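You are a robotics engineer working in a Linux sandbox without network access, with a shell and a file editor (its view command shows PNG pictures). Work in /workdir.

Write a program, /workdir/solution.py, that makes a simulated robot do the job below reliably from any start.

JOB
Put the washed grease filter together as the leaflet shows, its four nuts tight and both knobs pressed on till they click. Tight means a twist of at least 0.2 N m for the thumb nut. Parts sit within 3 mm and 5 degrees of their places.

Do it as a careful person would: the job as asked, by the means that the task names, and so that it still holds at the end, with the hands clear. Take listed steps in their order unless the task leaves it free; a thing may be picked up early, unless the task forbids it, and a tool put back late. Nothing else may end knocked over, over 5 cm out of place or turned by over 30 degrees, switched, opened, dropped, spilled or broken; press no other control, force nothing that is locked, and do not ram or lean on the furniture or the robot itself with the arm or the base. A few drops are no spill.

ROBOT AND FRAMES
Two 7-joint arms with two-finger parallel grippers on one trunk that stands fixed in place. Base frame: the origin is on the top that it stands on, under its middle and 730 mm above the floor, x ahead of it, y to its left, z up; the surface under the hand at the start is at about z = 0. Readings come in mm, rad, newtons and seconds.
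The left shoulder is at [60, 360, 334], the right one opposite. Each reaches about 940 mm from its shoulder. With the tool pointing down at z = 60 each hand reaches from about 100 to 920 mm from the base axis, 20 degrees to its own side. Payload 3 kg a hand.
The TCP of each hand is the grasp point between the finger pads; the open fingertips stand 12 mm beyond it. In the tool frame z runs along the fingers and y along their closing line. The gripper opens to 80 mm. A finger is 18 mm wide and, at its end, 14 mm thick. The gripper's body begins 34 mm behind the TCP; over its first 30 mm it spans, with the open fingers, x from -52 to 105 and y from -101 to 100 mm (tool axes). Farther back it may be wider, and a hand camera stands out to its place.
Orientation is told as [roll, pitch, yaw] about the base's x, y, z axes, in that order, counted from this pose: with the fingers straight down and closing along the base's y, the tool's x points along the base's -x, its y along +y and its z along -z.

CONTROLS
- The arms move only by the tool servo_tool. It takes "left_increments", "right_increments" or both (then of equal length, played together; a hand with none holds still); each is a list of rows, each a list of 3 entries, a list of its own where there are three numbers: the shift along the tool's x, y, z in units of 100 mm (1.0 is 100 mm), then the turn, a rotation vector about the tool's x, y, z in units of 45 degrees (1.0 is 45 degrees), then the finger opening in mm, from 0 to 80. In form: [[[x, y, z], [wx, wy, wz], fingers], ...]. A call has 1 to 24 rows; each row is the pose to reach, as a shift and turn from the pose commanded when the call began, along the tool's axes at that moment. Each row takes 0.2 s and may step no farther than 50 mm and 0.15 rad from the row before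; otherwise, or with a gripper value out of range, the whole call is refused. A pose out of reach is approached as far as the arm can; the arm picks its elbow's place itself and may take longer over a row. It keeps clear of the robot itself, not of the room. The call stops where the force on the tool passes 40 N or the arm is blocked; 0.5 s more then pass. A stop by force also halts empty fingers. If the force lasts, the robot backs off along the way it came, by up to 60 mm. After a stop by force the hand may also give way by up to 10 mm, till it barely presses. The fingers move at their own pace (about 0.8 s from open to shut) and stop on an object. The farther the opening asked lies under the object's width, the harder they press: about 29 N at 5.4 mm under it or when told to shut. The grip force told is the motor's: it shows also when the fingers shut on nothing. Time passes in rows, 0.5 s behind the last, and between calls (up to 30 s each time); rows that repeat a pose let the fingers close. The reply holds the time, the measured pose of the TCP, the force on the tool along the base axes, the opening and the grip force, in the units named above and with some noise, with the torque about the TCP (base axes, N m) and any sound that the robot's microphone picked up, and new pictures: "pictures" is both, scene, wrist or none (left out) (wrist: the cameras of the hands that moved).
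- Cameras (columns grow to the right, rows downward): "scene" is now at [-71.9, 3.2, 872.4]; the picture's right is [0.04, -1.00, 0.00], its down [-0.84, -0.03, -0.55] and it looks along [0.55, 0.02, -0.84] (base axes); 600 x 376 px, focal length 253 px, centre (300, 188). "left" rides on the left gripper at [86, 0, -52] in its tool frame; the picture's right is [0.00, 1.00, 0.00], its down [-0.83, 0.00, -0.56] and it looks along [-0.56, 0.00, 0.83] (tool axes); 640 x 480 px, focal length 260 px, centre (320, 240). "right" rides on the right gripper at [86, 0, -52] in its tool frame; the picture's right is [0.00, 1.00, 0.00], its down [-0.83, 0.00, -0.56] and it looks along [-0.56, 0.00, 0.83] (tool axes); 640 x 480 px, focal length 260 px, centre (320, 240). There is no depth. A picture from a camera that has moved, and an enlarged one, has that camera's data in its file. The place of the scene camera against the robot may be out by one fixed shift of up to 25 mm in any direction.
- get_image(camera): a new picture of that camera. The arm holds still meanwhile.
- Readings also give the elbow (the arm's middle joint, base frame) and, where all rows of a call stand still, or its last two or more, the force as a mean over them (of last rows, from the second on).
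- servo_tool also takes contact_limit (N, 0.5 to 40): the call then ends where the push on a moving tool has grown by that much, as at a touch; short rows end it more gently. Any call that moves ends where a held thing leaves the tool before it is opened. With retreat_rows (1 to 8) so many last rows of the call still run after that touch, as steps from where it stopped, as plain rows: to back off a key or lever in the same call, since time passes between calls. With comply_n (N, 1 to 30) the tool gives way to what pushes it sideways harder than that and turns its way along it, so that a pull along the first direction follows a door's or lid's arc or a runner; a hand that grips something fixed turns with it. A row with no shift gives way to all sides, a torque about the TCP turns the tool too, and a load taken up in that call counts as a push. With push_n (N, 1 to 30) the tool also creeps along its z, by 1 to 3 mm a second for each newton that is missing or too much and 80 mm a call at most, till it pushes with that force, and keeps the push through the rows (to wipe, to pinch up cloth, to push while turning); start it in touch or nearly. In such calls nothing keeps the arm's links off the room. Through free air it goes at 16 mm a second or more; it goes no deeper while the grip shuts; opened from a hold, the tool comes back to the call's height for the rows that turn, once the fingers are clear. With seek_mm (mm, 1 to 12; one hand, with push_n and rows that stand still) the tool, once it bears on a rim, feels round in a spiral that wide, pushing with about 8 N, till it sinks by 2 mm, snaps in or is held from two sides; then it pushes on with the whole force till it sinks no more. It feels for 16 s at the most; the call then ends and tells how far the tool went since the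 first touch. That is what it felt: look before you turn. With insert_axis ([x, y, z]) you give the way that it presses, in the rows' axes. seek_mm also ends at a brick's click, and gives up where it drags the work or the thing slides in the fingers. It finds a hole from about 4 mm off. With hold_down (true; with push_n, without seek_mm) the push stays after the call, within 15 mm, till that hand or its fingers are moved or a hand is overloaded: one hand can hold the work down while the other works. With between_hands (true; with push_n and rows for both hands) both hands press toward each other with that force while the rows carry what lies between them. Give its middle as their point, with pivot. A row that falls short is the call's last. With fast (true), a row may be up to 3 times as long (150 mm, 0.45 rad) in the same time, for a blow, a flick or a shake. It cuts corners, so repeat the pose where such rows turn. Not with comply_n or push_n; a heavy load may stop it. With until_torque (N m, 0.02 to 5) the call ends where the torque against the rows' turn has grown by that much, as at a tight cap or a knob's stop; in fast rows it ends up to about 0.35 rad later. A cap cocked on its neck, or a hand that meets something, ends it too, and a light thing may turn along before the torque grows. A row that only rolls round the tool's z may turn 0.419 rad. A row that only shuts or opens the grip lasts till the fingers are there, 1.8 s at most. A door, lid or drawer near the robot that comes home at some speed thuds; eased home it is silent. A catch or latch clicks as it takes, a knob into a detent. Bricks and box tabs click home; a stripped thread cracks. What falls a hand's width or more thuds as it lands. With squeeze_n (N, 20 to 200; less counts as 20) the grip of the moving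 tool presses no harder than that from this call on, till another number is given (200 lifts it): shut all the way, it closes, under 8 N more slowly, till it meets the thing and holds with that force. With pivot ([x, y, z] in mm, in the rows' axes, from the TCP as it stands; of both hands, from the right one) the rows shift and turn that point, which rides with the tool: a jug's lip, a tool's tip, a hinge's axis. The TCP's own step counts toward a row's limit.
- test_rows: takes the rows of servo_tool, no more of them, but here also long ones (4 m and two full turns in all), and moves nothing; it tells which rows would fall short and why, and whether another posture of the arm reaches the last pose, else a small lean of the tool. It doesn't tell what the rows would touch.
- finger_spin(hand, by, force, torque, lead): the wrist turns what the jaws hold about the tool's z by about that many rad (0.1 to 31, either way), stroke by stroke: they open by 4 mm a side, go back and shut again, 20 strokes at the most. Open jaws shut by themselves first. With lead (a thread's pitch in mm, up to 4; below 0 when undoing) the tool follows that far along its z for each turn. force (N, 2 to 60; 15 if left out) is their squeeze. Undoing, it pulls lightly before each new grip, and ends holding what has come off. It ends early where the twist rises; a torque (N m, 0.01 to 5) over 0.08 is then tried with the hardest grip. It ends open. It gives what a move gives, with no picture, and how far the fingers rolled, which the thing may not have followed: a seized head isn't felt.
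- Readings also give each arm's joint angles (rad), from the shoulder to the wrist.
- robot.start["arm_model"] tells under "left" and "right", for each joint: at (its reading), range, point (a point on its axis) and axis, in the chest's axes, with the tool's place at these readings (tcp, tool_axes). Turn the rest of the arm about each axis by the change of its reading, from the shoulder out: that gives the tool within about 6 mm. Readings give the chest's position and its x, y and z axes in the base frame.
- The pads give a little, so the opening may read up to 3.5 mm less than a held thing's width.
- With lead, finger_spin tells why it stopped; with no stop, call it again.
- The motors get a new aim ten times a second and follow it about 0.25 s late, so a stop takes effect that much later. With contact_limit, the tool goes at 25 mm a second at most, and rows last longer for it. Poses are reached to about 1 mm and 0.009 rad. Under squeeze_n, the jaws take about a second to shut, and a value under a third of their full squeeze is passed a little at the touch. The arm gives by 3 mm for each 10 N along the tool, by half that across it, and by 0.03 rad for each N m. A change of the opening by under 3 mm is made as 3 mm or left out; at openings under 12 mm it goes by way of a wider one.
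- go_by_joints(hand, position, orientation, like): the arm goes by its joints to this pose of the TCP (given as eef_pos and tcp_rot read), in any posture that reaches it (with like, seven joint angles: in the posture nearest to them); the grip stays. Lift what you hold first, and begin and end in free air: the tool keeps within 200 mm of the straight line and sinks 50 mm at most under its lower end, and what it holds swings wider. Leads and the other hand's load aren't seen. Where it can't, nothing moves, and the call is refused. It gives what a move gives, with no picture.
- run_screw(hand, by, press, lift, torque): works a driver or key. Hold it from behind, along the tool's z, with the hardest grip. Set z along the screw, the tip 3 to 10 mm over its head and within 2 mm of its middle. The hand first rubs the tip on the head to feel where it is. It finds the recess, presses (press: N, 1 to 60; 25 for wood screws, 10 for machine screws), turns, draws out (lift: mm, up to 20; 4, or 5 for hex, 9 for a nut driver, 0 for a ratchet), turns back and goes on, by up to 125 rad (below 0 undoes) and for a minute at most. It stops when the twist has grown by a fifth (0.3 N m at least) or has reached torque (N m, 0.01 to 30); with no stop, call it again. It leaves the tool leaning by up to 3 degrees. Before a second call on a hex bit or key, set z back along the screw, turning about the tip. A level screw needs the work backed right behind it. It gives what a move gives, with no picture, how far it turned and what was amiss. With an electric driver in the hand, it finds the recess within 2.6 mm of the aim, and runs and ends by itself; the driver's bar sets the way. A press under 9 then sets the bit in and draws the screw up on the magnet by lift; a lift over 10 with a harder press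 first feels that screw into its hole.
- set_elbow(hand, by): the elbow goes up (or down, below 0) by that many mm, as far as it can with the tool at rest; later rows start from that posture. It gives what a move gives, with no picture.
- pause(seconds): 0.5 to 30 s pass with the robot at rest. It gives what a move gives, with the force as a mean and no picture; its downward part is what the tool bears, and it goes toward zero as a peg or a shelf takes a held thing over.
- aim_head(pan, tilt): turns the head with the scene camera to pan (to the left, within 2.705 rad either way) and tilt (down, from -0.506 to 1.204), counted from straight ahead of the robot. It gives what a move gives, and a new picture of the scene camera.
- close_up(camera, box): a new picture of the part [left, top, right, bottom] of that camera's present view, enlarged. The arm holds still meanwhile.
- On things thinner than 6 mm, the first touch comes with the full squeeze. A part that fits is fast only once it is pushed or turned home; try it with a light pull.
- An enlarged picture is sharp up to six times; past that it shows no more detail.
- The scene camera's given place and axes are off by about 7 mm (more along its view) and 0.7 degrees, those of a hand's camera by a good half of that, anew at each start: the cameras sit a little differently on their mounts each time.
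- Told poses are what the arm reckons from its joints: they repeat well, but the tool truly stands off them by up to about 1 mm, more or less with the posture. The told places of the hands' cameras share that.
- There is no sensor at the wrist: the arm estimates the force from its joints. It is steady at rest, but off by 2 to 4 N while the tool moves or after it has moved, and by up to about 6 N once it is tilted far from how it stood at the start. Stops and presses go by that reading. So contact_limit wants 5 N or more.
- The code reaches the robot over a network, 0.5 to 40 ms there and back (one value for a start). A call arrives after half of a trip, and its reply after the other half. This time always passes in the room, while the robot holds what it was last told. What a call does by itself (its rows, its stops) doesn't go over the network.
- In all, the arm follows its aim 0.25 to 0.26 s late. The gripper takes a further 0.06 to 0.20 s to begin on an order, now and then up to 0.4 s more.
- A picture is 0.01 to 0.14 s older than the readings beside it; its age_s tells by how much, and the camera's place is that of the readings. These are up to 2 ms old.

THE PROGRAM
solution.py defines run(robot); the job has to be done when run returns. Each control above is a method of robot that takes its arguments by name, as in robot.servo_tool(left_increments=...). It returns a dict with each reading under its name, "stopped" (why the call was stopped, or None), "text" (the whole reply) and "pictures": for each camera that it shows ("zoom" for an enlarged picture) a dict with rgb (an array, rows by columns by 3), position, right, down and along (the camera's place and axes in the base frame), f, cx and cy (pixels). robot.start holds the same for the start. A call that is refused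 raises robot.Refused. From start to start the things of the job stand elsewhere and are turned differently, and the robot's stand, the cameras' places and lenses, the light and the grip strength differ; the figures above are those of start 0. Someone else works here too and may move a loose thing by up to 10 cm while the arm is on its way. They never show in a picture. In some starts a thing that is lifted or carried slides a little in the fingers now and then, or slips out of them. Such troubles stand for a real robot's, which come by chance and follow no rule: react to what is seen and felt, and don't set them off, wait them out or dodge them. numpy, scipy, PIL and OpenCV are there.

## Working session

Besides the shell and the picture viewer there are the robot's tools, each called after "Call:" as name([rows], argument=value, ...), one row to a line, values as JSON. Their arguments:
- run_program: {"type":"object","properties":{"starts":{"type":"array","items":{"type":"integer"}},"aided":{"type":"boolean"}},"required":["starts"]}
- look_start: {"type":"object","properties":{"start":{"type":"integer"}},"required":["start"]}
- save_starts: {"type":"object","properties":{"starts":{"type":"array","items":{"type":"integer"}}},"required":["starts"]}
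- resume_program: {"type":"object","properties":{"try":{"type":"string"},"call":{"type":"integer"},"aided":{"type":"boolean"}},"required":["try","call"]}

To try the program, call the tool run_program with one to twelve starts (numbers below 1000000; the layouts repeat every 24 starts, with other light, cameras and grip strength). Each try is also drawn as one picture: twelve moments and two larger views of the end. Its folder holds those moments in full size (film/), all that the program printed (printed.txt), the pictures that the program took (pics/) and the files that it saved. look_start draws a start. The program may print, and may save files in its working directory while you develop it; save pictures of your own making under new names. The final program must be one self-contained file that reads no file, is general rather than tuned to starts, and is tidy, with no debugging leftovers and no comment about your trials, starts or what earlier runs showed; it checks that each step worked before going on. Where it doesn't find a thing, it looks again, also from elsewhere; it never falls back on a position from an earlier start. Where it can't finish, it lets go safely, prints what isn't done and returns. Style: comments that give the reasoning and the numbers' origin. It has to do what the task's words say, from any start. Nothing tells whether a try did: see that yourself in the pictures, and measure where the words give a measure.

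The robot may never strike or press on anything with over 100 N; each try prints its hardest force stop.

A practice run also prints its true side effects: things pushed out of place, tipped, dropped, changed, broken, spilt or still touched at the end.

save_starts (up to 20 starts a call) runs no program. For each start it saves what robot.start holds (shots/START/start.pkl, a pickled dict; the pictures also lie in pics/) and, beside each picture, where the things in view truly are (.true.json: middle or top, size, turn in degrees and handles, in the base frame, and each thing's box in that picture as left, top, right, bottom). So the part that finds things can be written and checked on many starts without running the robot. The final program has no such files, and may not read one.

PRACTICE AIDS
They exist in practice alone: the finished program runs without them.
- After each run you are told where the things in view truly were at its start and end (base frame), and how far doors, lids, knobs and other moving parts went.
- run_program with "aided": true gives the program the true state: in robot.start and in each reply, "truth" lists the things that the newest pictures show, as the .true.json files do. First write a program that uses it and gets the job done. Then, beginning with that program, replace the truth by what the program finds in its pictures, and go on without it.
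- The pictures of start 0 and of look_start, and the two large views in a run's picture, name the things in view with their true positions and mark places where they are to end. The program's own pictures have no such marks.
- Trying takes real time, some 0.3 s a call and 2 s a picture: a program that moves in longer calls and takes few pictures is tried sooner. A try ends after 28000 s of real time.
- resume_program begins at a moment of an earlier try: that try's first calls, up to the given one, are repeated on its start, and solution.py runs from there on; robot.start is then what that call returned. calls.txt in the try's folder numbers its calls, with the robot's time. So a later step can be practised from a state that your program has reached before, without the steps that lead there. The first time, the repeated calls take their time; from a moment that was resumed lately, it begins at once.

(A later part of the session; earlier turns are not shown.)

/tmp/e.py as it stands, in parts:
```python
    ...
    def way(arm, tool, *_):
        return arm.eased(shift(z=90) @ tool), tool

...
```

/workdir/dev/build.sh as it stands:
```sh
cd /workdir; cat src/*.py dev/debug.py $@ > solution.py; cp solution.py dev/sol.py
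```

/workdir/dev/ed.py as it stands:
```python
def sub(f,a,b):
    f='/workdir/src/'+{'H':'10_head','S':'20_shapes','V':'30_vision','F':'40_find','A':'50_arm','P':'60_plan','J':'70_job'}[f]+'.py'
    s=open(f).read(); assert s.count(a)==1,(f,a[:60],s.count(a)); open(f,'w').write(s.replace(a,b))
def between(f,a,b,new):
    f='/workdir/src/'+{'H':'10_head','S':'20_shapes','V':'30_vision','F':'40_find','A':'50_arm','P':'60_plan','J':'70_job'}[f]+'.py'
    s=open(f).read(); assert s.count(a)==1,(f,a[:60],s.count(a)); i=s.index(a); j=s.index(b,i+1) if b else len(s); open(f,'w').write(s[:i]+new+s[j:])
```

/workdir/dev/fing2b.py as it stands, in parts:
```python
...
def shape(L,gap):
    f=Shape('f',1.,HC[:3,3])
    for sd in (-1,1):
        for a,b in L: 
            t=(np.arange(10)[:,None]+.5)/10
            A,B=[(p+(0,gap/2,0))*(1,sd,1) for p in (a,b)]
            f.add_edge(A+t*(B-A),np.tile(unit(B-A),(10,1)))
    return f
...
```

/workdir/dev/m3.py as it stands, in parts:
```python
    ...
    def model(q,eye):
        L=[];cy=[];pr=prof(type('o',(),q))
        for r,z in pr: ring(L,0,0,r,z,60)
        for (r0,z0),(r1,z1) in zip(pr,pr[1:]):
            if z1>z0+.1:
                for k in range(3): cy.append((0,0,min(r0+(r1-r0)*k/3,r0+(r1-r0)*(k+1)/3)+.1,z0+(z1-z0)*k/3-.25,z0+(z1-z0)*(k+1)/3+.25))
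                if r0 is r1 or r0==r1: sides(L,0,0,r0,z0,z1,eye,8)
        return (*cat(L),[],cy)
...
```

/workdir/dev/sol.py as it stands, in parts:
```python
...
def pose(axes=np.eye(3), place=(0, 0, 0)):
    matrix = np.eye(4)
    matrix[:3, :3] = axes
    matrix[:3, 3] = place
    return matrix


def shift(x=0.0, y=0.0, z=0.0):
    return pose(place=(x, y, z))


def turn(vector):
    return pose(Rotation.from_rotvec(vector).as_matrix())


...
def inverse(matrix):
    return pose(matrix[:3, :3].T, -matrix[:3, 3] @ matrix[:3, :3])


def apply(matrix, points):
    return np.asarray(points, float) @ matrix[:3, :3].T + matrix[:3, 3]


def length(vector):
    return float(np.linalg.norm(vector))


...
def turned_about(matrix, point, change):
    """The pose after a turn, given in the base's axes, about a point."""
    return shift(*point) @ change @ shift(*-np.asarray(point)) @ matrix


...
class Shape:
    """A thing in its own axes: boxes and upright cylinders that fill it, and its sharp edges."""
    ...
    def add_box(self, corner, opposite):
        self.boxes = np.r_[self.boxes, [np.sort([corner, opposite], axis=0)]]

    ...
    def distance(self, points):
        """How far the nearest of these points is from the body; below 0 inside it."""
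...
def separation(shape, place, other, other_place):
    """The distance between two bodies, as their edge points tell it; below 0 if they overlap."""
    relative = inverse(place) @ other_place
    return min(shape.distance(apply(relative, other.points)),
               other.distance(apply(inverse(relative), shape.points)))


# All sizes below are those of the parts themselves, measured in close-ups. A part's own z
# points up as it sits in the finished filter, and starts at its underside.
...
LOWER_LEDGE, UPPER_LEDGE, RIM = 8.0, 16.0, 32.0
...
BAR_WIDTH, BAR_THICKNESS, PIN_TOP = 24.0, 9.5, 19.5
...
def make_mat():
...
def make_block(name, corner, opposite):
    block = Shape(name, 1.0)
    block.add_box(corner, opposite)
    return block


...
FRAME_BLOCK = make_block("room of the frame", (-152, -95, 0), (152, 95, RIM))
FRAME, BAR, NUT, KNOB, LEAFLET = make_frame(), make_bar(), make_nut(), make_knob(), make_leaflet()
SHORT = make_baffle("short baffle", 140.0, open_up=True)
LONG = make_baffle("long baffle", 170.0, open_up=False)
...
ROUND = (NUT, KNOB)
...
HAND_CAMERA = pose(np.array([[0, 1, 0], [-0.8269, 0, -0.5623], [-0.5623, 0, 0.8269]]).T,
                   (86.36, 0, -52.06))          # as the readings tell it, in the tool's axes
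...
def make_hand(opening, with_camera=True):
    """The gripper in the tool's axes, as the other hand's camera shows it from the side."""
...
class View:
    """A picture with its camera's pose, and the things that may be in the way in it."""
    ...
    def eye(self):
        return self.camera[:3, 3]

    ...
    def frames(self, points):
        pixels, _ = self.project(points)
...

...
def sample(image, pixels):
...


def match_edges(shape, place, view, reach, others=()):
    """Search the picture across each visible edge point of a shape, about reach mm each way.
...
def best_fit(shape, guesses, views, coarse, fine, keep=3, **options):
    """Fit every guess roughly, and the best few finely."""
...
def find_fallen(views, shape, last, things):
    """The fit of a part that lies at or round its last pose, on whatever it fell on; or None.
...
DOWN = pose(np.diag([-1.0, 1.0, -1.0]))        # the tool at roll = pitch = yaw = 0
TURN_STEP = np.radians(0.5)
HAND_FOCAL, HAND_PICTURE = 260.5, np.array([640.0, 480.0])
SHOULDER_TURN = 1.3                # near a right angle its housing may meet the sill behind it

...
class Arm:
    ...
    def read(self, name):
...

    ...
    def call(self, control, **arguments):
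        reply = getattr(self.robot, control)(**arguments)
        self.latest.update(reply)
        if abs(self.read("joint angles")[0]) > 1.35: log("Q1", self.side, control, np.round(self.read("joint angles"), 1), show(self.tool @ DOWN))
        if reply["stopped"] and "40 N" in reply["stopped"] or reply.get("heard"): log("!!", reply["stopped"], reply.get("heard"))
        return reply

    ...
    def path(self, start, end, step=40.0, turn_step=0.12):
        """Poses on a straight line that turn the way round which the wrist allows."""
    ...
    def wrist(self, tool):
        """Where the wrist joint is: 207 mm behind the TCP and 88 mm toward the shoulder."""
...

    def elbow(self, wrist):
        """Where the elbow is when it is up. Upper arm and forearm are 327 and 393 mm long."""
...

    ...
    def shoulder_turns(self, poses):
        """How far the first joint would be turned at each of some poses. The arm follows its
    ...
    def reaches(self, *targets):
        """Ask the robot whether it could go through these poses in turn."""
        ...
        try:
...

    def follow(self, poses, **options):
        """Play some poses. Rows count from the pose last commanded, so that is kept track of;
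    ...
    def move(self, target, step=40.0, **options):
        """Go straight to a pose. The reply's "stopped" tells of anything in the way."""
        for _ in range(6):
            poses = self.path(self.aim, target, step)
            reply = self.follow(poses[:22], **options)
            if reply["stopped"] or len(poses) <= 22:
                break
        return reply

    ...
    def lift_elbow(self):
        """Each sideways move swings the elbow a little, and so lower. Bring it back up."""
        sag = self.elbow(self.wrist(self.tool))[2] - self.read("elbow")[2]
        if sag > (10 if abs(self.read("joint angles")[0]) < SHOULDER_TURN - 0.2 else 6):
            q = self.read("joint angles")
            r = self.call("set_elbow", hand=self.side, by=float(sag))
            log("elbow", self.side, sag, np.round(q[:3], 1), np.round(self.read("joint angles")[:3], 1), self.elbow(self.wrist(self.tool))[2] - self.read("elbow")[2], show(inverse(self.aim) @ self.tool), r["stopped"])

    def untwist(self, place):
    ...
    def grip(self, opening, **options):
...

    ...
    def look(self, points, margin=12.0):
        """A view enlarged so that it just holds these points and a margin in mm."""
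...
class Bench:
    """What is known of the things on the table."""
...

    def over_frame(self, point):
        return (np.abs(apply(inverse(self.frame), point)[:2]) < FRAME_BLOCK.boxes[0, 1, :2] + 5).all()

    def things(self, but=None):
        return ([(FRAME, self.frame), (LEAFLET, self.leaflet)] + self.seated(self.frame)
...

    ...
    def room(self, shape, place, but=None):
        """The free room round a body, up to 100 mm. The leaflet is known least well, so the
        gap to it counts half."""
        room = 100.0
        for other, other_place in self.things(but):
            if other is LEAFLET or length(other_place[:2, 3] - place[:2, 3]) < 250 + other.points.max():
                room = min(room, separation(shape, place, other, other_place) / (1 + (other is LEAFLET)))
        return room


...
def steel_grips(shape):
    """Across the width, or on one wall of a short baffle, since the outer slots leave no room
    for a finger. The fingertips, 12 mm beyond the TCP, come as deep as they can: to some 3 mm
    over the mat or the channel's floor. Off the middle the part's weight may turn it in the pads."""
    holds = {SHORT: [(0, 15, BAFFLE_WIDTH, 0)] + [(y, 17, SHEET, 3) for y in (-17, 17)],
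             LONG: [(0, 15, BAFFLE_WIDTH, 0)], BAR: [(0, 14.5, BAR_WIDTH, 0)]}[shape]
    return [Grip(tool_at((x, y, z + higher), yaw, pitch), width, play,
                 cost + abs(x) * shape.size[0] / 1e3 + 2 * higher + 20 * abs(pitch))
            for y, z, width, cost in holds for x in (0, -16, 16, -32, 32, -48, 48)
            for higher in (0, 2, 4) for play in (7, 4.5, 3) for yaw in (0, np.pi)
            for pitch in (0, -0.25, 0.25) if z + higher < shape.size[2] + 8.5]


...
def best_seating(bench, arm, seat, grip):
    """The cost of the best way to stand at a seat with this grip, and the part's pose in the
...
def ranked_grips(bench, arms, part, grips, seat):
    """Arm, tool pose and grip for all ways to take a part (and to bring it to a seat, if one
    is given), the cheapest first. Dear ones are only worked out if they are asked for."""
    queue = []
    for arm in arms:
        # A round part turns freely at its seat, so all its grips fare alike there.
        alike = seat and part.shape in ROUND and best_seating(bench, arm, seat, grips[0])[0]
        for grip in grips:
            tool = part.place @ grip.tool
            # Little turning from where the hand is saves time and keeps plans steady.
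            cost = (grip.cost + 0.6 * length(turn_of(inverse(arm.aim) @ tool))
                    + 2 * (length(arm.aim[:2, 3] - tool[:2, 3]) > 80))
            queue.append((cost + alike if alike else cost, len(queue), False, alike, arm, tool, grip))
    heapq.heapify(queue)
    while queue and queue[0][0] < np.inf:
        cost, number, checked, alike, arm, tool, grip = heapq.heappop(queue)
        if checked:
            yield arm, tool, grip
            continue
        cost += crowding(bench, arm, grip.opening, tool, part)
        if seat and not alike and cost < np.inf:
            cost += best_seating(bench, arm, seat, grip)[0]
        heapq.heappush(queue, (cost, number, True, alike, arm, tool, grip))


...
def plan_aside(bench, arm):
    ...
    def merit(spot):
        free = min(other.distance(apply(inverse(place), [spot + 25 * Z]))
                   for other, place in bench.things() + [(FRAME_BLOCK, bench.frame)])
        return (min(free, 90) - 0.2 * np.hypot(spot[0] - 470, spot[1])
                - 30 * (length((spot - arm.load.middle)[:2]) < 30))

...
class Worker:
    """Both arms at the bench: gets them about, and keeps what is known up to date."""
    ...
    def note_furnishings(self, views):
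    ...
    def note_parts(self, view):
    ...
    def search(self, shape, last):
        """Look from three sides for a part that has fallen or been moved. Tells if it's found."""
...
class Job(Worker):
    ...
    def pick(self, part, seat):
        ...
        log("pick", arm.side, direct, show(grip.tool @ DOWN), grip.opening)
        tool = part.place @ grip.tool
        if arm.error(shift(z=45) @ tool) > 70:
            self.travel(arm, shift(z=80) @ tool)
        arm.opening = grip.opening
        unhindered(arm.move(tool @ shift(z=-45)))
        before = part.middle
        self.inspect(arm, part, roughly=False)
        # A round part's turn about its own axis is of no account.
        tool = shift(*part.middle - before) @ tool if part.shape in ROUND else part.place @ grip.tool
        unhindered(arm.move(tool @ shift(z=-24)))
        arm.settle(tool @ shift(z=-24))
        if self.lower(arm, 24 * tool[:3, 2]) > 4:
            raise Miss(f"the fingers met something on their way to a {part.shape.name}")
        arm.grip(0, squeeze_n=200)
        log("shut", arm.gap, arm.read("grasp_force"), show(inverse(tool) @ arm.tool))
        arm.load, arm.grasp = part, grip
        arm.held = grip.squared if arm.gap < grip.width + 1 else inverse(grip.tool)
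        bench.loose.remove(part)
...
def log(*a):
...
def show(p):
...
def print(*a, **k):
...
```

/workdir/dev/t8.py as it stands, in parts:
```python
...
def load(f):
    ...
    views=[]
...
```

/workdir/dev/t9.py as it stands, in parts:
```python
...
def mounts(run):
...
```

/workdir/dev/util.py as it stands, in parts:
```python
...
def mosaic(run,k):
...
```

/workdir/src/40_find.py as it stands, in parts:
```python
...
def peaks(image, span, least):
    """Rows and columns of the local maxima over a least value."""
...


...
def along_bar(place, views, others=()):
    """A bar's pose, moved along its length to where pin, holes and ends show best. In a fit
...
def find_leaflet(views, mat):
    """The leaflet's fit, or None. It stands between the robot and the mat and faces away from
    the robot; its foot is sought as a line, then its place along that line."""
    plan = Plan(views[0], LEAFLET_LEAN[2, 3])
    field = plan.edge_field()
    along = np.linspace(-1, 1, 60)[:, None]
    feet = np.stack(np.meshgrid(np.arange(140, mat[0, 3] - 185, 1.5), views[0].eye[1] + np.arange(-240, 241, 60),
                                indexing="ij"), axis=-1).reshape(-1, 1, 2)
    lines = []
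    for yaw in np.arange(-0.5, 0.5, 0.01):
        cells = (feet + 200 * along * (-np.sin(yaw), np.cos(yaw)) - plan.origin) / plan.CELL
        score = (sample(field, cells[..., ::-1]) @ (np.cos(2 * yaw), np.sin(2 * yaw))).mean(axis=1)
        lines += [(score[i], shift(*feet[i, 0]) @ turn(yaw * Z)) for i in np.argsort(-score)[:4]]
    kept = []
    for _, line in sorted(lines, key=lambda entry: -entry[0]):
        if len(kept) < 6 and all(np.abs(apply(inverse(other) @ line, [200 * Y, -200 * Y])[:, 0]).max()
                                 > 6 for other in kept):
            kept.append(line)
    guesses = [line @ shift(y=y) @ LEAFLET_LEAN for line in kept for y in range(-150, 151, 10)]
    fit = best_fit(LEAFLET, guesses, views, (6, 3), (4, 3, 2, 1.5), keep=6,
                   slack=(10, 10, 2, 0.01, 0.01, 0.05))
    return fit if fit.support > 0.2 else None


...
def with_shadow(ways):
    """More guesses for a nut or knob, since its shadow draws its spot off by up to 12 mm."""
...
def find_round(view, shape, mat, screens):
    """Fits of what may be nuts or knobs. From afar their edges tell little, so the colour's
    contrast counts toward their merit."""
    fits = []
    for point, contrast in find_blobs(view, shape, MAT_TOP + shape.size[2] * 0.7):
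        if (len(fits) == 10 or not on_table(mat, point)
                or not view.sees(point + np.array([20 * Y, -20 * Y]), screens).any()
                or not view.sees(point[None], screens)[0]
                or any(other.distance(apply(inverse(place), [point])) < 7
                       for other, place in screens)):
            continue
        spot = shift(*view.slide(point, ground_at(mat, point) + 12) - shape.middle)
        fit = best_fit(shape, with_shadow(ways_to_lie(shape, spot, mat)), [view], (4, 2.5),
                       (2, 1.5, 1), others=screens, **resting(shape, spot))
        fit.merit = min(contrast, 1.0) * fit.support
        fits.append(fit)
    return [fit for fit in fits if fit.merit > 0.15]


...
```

```bash
cd /workdir; cat > dev/strip.py <<'E'
"""src/*.py without the debug lines -> final.py"""
import glob,re
out=[]
for f in sorted(glob.glob('/workdir/src/*.py')):
    for l in open(f).read().split('\n')[:-1]:
        if re.search(r'(^\s*|: )(log|keep|dump)\(',l) and not l.strip().startswith(('def ','"""','#')): continue
        if l.endswith('# DEBUG'): continue
        out.append(l)
open('/workdir/final.py','w').write('\n'.join(out).rstrip()+'\n')
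for i,l in enumerate(out):
    if len(l)>100: print(i+1,len(l),l)
E
python3 dev/strip.py; cat src/*.py | grep -nE "(^\s*|: )(log|keep|dump)\(" | cut -c1-90
```

```text
597 110     cells = sorted(peaks(contrast, 15, 0.5 if shape is NUT else 0.3), key=lambda cell: -contrast[tuple(cell)])
683 113     feet = np.stack(np.meshgrid(np.arange(140, mat[0, 3] - 185, 1.5), views[0].eye[1] + np.arange(-240, 241, 60),
692 102         if len(kept) < 6 and all(np.abs(apply(inverse(other) @ line, [200 * Y, -200 * Y])[:, 0]).max()
845 101             tracks = (starts[:, None, None] * (1 - parts) + ends[:, None] * parts).reshape(-1, 20, 3)
851 102                 field = (sample(fields[other], pixels) * other.frames(tracks)[..., None]).mean(axis=1)
865 105                 or all(min(other.distance(apply(inverse(place), [point])) for other, place in things) < 4
885 103                 spots.append((view, best_fit(shape, with_shadow([shift(*point) @ way for way in ways]),
911 102     known = [(view, match_edges(*thing, view, 1.2, [other for other in things if other is not thing]))
964 101         self.load = self.grasp = self.held = None          # a part, its grip, its pose in the tool's
1051 102         """The pose, farther out or in if need be. Close to its shoulder the arm is in its own way."""
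1074 102         model, chest = self.robot.start["arm_model"][self.side], shift(*self.latest["chest position"])
1075 106         angles, (low, high), turns = np.array(self.read("joint angles")), np.transpose(model["range"]), []
1086 105                 moved = angles + effects @ np.linalg.solve(effects.T @ effects + 1e-3 * np.eye(6), error)
1124 101             count = max(2, np.argmax(np.r_[self.shoulder_turns(poses[:22]), np.inf] > SHOULDER_TURN))
1266 102         return (np.abs(apply(inverse(self.frame), point)[:2]) < FRAME_BLOCK.boxes[0, 1, :2] + 5).all()
1281 104             if other is LEAFLET or length(other_place[:2, 3] - place[:2, 3]) < 250 + other.points.max():
1282 105                 room = min(room, separation(shape, place, other, other_place) / (1 + (other is LEAFLET)))
1300 101     over the mat or the channel's floor. Off the middle the part's weight may turn it in the pads."""
1416 102             queue.append((cost + alike if alike else cost, len(queue), False, alike, arm, tool, grip))
1447 102     place = min(apply(bench.mat, [(0, y, 190) for y in (-250, 250)]), key=lambda place: abs(place[1]))
1453 111         if tool[1, 2] * giver.sign > 0.3 and giver.reaches(offer) and taker.reaches(tool @ shift(z=-60), tool):
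1754 101         fit = best_fit(shape, [tool @ shift(x, 0, z) @ arm.held for x in (0, -4, 4) for z in (0, 4)],
1761 112             fit.place = along_bar(fit.place, [arm.look(apply(fit.place, [PIN_TOP * Z, BAR_THICKNESS * Z]), 14)])
1882 101         tool = shift(*part.middle - before) @ tool if part.shape in ROUND else part.place @ grip.tool
2128 106             guesses += [goal @ turned_about(np.eye(4), end, turn(np.sign(end[0]) * z / shape.size[0] * Y))
2133 102         return fit.support > 0.35 and (off < ((7, 7, 4.5) if shape in ROUND else (4.5, 3, 4.5))).all()
930:    log("fallen", [(round(f.support, 2), round(f.score), round(gain(f)), believable(f)
993:        if abs(self.read("joint angles")[0]) > 1.35: log("Q1", self.side, control, np.
994:        if reply["stopped"] and "40 N" in reply["stopped"] or reply.get("heard"): log(
1172:            log("elbow", self.side, sag, np.round(q[:3], 1), np.round(self.read("join
1182:        log("untwisted", np.round(self.read("joint angles"), 1).tolist(), show(self.t
1687:        log("parts", " ".join("%s%.1f(%d %d)" % (p.shape.name[0], p.merit, *p.middle[
1699:        dump("search", views=views, shape=shape, point=last, things=self.bench.things
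1700:        for view in views: keep(view, [(shape, fit.place)] if fit else [])
1742:        log("inspect", shape.name, round(fit.support, 2), show(fit.place), "was", sho
1743:        keep(view, [(shape, fit.place)])
1772:        log("load", round(fit.support, 2), show(inverse(tool) @ fit.place @ inverse(a
1773:        keep(view, [(shape, fit.place)])
1784:        log("frame", round(fit.support, 2), len(fit.points), show(inverse(self.bench.
1785:        keep(view, [(FRAME, fit.place)])
1888:        log("pick", arm.side, direct, show(grip.tool @ DOWN), grip.opening)
1903:        log("shut", arm.gap, arm.read("grasp_force"), show(inverse(tool) @ arm.tool))
1933:        log("handover", show(offer @ DOWN), show(tool @ DOWN), show(inverse(tool) @ t
1945:        log("aside", show(tool @ DOWN), "part", show(tool @ arm.held))
2005:            log("seated", reply["stopped"], arm.read("wrist_force"), show(self.astray
2015:        log("push", force, options, reply["stopped"], reply.get("heard"), reply.get(f
2039:            log("lowered", arm.read("wrist_force"), show(self.astray(arm, way)))
2045:            log("over", is_over(), show(self.astray(arm, way)))
2080:            log("stroke", sunk, firm, arm.gap, arm.read("wrist_force"), arm.tool[:3, 
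2104:        log("sweep", np.round(turns[::3], 1))
2156:        log("confirm", shape.name, round(fit.support, 2), show(inverse(goal) @ fit.pl
2157:        for view in views: keep(view, [(shape, fit.place)])
```

```bash
cd /workdir; cp -r src src_041; cat > /tmp/e2.py <<'E'
from ed import *
sub("F","""    cells = sorted(peaks(contrast, 15, 0.5 if shape is NUT else 0.3), key=lambda cell: -contrast[tuple(cell)])
    return [(plan.point(cell), contrast[tuple(cell)]) for cell in cells]
""","""    blobs = [(plan.point(cell), contrast[tuple(cell)])
             for cell in peaks(contrast, 15, 0.5 if shape is NUT else 0.3)]
    return sorted(blobs, key=lambda blob: -blob[1])
""")
sub("F","""    feet = np.stack(np.meshgrid(np.arange(140, mat[0, 3] - 185, 1.5), views[0].eye[1] + np.arange(-240, 241, 60),
                                indexing="ij"), axis=-1).reshape(-1, 1, 2)
""","""    feet = np.array([[(x, views[0].eye[1] + y)] for x in np.arange(140, mat[0, 3] - 185, 1.5)
                     for y in range(-240, 241, 60)])
""")
sub("F","""    kept = []
    for _, line in sorted(lines, key=lambda entry: -entry[0]):
        if len(kept) < 6 and all(np.abs(apply(inverse(other) @ line, [200 * Y, -200 * Y])[:, 0]).max()
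                                 > 6 for other in kept):
""","""    kept, ends = [], [200 * Y, -200 * Y]
    for _, line in sorted(lines, key=lambda entry: -entry[0]):
        if len(kept) < 6 and all(np.abs(apply(inverse(other) @ line, ends)[:, 0]).max() > 6
                                 for other in kept):
""")
sub("F","""            tracks = (starts[:, None, None] * (1 - parts) + ends[:, None] * parts).reshape(-1, 20, 3)
            clear = 1.0
""","""            tracks = starts[:, None, None] * (1 - parts) + ends[:, None] * parts
            tracks, clear = tracks.reshape(-1, len(parts), 3), 1.0
""")
sub("F","""                field = (sample(fields[other], pixels) * other.frames(tracks)[..., None]).mean(axis=1)
                clear *= np.maximum(field[:, 0] * np.cos(facing) + field[:, 1] * np.sin(facing), 0)
""","""                field = sample(fields[other], pixels) * other.frames(tracks)[..., None]
                first, second = field.mean(axis=1).T
                clear *= np.maximum(first * np.cos(facing) + second * np.sin(facing), 0)
""")
sub("F","""                or all(min(other.distance(apply(inverse(place), [point])) for other, place in things) < 4
                       for point in (start, middle, end))
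""","""                or all(clearance(point, things) < 4 for point in (start, middle, end))
""")
sub("F","""                or any(other.distance(apply(inverse(place), [point])) < 7
                       for other, place in screens)):
""","""                or clearance(point, screens) < 7):
""")
sub("P","""        free = min(other.distance(apply(inverse(place), [spot + 25 * Z]))
                   for other, place in bench.things() + [(FRAME_BLOCK, bench.frame)])
""","""        free = clearance(spot + 25 * Z, bench.things() + [(FRAME_BLOCK, bench.frame)])
""")
sub("S","""# All sizes below""",'''def clearance(point, things):
    """The distance from a point to the nearest of some things, each a shape and its pose."""
    return min(shape.distance(apply(inverse(place), [point])) for shape, place in things)


# All sizes below''')
sub("F","""                spots.append((view, best_fit(shape, with_shadow([shift(*point) @ way for way in ways]),
                                             [view], (4, 2.5), (2, 1.5))))
""","""                guesses = with_shadow([shift(*point) @ way for way in ways])
                spots.append((view, best_fit(shape, guesses, [view], (4, 2.5), (2, 1.5))))
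""")
sub("F","""    known = [(view, match_edges(*thing, view, 1.2, [other for other in things if other is not thing]))
             for view in views for thing in things]
""","""    known = [(view, match_edges(*thing, view, 1.2, things[:i] + things[i + 1:]))
             for view in views for i, thing in enumerate(things)]
""")
sub("A","self.load = self.grasp = self.held = None          # a part, its grip, its pose in the tool's","self.load = self.grasp = self.held = None          # a part, its grip, its pose in hand")
sub("A",'''"""The pose, farther out or in if need be. Close to its shoulder the arm is in its own way."""''','''"""The pose, farther out or in if need be. Near its shoulder the arm is in its own way."""''')
sub("A","""        model, chest = self.robot.start["arm_model"][self.side], shift(*self.latest["chest position"])
        angles, (low, high), turns = np.array(self.read("joint angles")), np.transpose(model["range"]), []
        for target in np.repeat(poses, 2, axis=0):
            chain, points, axes = chest, [], []
""","""        model = self.robot.start["arm_model"][self.side]
        low, high = np.transpose(model["range"])
        angles, turns = np.array(self.read("joint angles")), []
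        for target in np.repeat(poses, 2, axis=0):          # two steps of Newton's method each
            chain, points, axes = shift(*self.latest["chest position"]), [], []
""")
sub("A","""                moved = angles + effects @ np.linalg.solve(effects.T @ effects + 1e-3 * np.eye(6), error)
""","""                damped = effects.T @ effects + 1e-3 * np.eye(6)
                moved = angles + effects @ np.linalg.solve(damped, error)
""")
sub("A","""            count = max(2, np.argmax(np.r_[self.shoulder_turns(poses[:22]), np.inf] > SHOULDER_TURN))
""","""            turns = np.r_[self.shoulder_turns(poses[:MOST_ROWS]), np.inf]
            count = max(2, np.argmax(turns > SHOULDER_TURN))
""")
sub("A","""            reply = self.follow(poses[:22], **options)
            if reply["stopped"] or len(poses) <= 22:""","""            reply = self.follow(poses[:MOST_ROWS], **options)
            if reply["stopped"] or len(poses) <= MOST_ROWS:""")
sub("A","""TURN_STEP = np.radians(0.5)
""","""TURN_STEP = np.radians(0.5)
MOST_ROWS = 22                     # a call takes 24
""")
sub("A","""        self.latest.update(reply)
""","""        self.latest.update(reply)
""")
sub("A","""            q = self.read("joint angles")
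            r = self.call("set_elbow", hand=self.side, by=float(sag))
            log("elbow", self.side, sag, np.round(q[:3], 1), np.round(self.read("joint angles")[:3], 1), self.elbow(self.wrist(self.tool))[2] - self.read("elbow")[2], show(inverse(self.aim) @ self.tool), r["stopped"])
""","""            self.call("set_elbow", hand=self.side, by=float(sag))
            log("elbow", self.side, sag, np.round(self.read("joint angles")[:3], 1), show(inverse(self.aim) @ self.tool), self.latest["stopped"])
""")
sub("P","""    def over_frame(self, point):
        return (np.abs(apply(inverse(self.frame), point)[:2]) < FRAME_BLOCK.boxes[0, 1, :2] + 5).all()

""","")
sub("P","""        for other, other_place in self.things(but):
            if other is LEAFLET or length(other_place[:2, 3] - place[:2, 3]) < 250 + other.points.max():
                room = min(room, separation(shape, place, other, other_place) / (1 + (other is LEAFLET)))
""","""        for other, at in self.things(but):
            if other is LEAFLET:
                room = min(room, separation(shape, place, other, at) / 2)
            elif length(at[:2, 3] - place[:2, 3]) < 250 + other.points.max():
                room = min(room, separation(shape, place, other, at))
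""")
sub("P","""    for a finger. The fingertips, 12 mm beyond the TCP, come as deep as they can: to some 3 mm
    over the mat or the channel's floor. Off the middle the part's weight may turn it in the pads.\"\"\"""","""    for a finger. The fingertips, 12 mm beyond the TCP, come as deep as they can: to some 3 mm
    over the mat or the channel's floor. Off its middle a part may turn in the pads.\"\"\"""")
sub("P","""        alike = seat and part.shape in ROUND and best_seating(bench, arm, seat, grips[0])[0]
""","""        alike = best_seating(bench, arm, seat, grips[0])[0] if seat and part.shape in ROUND else 0
""")
sub("P","queue.append((cost + alike if alike else cost, len(queue), False, alike, arm, tool, grip))","queue.append((cost + alike, len(queue), False, arm, tool, grip))")
sub("P","cost, number, checked, alike, arm, tool, grip = heapq.heappop(queue)","cost, number, checked, arm, tool, grip = heapq.heappop(queue)")
sub("P","if seat and not alike and cost < np.inf:","if seat and part.shape not in ROUND and cost < np.inf:")
sub("P","(cost, number, True, alike, arm, tool, grip)","(cost, number, True, arm, tool, grip)")
sub("P","""    place = min(apply(bench.mat, [(0, y, 190) for y in (-250, 250)]), key=lambda place: abs(place[1]))
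""","""    place = min(apply(bench.mat, [(0, -250, 190), (0, 250, 190)]), key=lambda place: abs(place[1]))
""")
sub("P","""        if tool[1, 2] * giver.sign > 0.3 and giver.reaches(offer) and taker.reaches(tool @ shift(z=-60), tool):
""","""        if (tool[1, 2] * giver.sign > 0.3 and giver.reaches(offer)
                and taker.reaches(tool @ shift(z=-60), tool)):
""")
sub("J","""        fit = best_fit(shape, [tool @ shift(x, 0, z) @ arm.held for x in (0, -4, 4) for z in (0, 4)],
                       [view], (2.5, 1.5), (1, 0.7, 0.5), **options)
""","""        guesses = [tool @ shift(x, 0, z) @ arm.held for x in (0, -4, 4) for z in (0, 4)]
        fit = best_fit(shape, guesses, [view], (2.5, 1.5), (1, 0.7, 0.5), **options)
""")
sub("J","""            fit.place = along_bar(fit.place, [arm.look(apply(fit.place, [PIN_TOP * Z, BAR_THICKNESS * Z]), 14)])
""","""            pin = apply(fit.place, [PIN_TOP * Z, BAR_THICKNESS * Z])
            fit.place = along_bar(fit.place, [arm.look(pin, 14)])
""")
sub("J","""        # A round part's turn about its own axis is of no account.
        tool = shift(*part.middle - before) @ tool if part.shape in ROUND else part.place @ grip.tool
""","""        if part.shape in ROUND:    # its turn about its own axis is of no account
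            tool = shift(*part.middle - before) @ tool
        else:
            tool = part.place @ grip.tool
""")
sub("J","""            guesses += [goal @ turned_about(np.eye(4), end, turn(np.sign(end[0]) * z / shape.size[0] * Y))
                        for end in ends for z in (8, 16, 25)]
""","""            guesses += [goal @ turned_about(np.eye(4), end, turn(z / (2 * end[0]) * Y))
                        for end in ends for z in (8, 16, 25)]
""")
sub("J","""        return fit.support > 0.35 and (off < ((7, 7, 4.5) if shape in ROUND else (4.5, 3, 4.5))).all()
""","""        allowed = (7, 7, 4.5) if shape in ROUND else (4.5, 3, 4.5)
        return fit.support > 0.35 and (off < allowed).all()
""")
E
grep -n "over_frame" src/*.py; PYTHONPATH=dev python3 /tmp/e2.py; python3 dev/strip.py; cat > dev/lint.py <<'E'
import ast,sys,builtins,collections
src=open('/workdir/final.py').read(); T=ast.parse(src)
used=collections.Counter()
for n in ast.walk(T):
    if isinstance(n,ast.Name) and isinstance(n.ctx,ast.Load): used[n.id]+=1
    if isinstance(n,ast.Attribute) and isinstance(n.ctx,ast.Load): used[n.attr]+=1
defined=set(dir(builtins))
for n in ast.walk(T):
    if isinstance(n,(ast.FunctionDef,ast.ClassDef)):
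        defined.add(n.name)
        if not used[n.name] and not n.name.startswith('__') and n.name!='run': print('unused def',n.name)
    if isinstance(n,ast.Name) and isinstance(n.ctx,ast.Store): defined.add(n.id)
    if isinstance(n,ast.arg): defined.add(n.arg)
    if isinstance(n,ast.alias):
        defined.add(n.asname or n.name)
        if not used[n.asname or n.name]: print('unused import',n.name)
    if isinstance(n,ast.ExceptHandler) and n.name: defined.add(n.name)
    if isinstance(n,ast.Attribute) and isinstance(n.ctx,ast.Store) and not used[n.attr]: print('unused attr',n.attr,n.lineno)
for n in ast.walk(T):
    if isinstance(n,ast.Name) and isinstance(n.ctx,ast.Load) and n.id not in defined: print('undefined',n.id,n.lineno)
for n in T.body:
    if isinstance(n,ast.Assign):
        for t in ast.walk(n):
            if isinstance(t,ast.Name) and isinstance(t.ctx,ast.Store) and not used[t.id]: print('unused global',t.id)
for f in ast.walk(T):
    if isinstance(f,ast.FunctionDef):
        L={n.id for n in ast.walk(f) if isinstance(n,ast.Name) and isinstance(n.ctx,ast.Load)}
        for n in ast.walk(f):
            if isinstance(n,ast.Name) and isinstance(n.ctx,ast.Store) and n.id not in L and n.id!='_': print('unused local',f.name,n.id)
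            if isinstance(n,ast.arg) and n.arg not in L and n.arg!='self': print('unused arg',f.name,n.arg)
import symtable
def walk(t):
    for s in t.get_symbols():
        if t.get_type()=='function' and s.is_global() and s.is_referenced() and s.get_name() not in G: print('undefined in',t.get_name(),s.get_name())
    for c in t.get_children(): walk(c)
top=symtable.symtable(src,'f','exec'); G={s.get_name() for s in top.get_symbols() if s.is_assigned() or s.is_imported() or s.is_namespace()}|set(dir(builtins)); walk(top)
E
python3 dev/lint.py; wc -l final.py
```

```text
src/60_plan.py:43:    def over_frame(self, point):
unused global TABLE
2160 final.py
```

```bash
cd /workdir; cat > /tmp/e3.py <<'E'
from ed import *
between("S","def make_block(","FRAME, BAR, NUT",'''def make_frame_block():
    """The room that the frame takes up once it is full."""
    block = Shape("room of the frame", 1.0)
    block.add_box((-152, -95, 0), (152, 95, RIM))
    return block


MAT, FRAME_BLOCK = make_mat(), make_frame_block()
''')
E
PYTHONPATH=dev python3 /tmp/e3.py; grep -n "TABLE" dev/*.py src/*.py | grep -v sol.py | head; python3 dev/strip.py; python3 dev/lint.py; sh dev/build.sh; cd dev; cat > t31.py <<'E'
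from t21 import *
import pickle
# offline check of the finders after tidying
run='039_start55'
M=mounts(run)
vs=[mosaic(run,k) for k in (3,8)] if os.path.exists(f'/workdir/runs/{run}/pics/008_zoom.png') else None
fs=sorted(glob.glob(f'/workdir/runs/{run}/pics/*_zoom.json')); k=[int(os.path.basename(f)[:3]) for f in fs[:8]]
vs=[mosaic(run,k[0]),mosaic(run,k[4])]
for v,s in zip(vs,('right','left')): v.mount=M[s]; v.screens=[(make_hand(80.,False),v.told@inverse(HAND_CAMERA))]
w=Worker.__new__(Worker); w.bench=Bench(); w.refuted=[]
print(w.note_furnishings(vs),show(w.bench.frame),show(w.bench.leaflet))
for v in vs: w.note_parts(v)
print([(p.shape.name[0],round(p.merit,1)) for p in w.bench.loose])
S={s.name:s for s in (FRAME,MAT,LEAFLET,SHORT,LONG,BAR,NUT,KNOB)}
for f in ('search046','search156'):
    d=pickle.load(open(f'/workdir/runs/{run}/{f}.pkl','rb'))
    views=[View(p,m,[(make_hand(80.,False),View(p).told@inverse(HAND_CAMERA))]) for p,m in d['views']]
    r=find_fallen(views,S[d['shape']],d['point'],[(S[n],p) for n,p in d['things']]); print(d['shape'],r and show(r.place))
E
python3 t31.py; grep -A1 "fallen" ../runs/039_start55/log.txt | cut -c1-160
```

```text
True (445.7 22.8 6.0|0.1 0.1 89.9) (293.2 -77.6 3.3|0.2 -30.0 0.4)
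[('t', 0.9), ('t', 0.8), ('c', np.float64(0.8)), ('c', np.float64(0.8)), ('t', 0.7), ('l', np.float64(0.7)), ('l', np.float64(0.7)), ('t', 0.7), ('s', np.float64(0.7)), ('k', np.float32(0.6)), ('k', np.float32(0.6)), ('s', np.float64(0.6)), ('l', np.float64(0.6)), ('s', np.float64(0.6)), ('s', np.float64(0.5)), ('s', np.float64(0.5))]
short baffle (594.4 -439.7 7.2|11.5 -2.0 14.4)
thumb nut (543.7 -111.2 11.0|-8.0 21.0 -0.7)
 635 fallen [(0.66, 228, 225, True, '(594 -441 15)', 'roll 11'), (0.66, 228, 225, True, '(594 -441 15)', 'roll 11'), (0.66, 228, 225, True, '(594 -441 15)', 'ro
k47 k48 k49  650 inspect short baffle 0.81 (595.0 -438.9 7.5|12.8 -2.0 14.4) was (594.4 -439.7 7.2|11.5 -2.0 14.4)
--
2065 fallen [(0.69, 84, 84, False, '(548 -110 21)', 'roll -5'), (0.69, 83, 83, False, '(548 -110 21)', 'roll -5'), (0.69, 83, 83, False, '(548 -110 21)', 'roll 
k152 k153 k154 2078 untwisted [0.1, 0.0, -0.1, 2.0, 0.0, 1.1, 0.0] (619.8 360.3 343.8|0.1 -0.1 0.1)
--
2177 fallen [(0.64, 107, 107, True, '(548 -110 21)', 'roll -8'), (0.64, 107, 107, True, '(548 -110 21)', 'roll -6'), (0.64, 106, 106, True, '(548 -110 21)', 'ro
k157 k158 k159 2190 inspect thumb nut 0.75 (545.2 -110.4 11.1|-7.8 16.9 -1.8) was (544.9 -111.0 10.7|-7.2 15.8 -2.1)
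```

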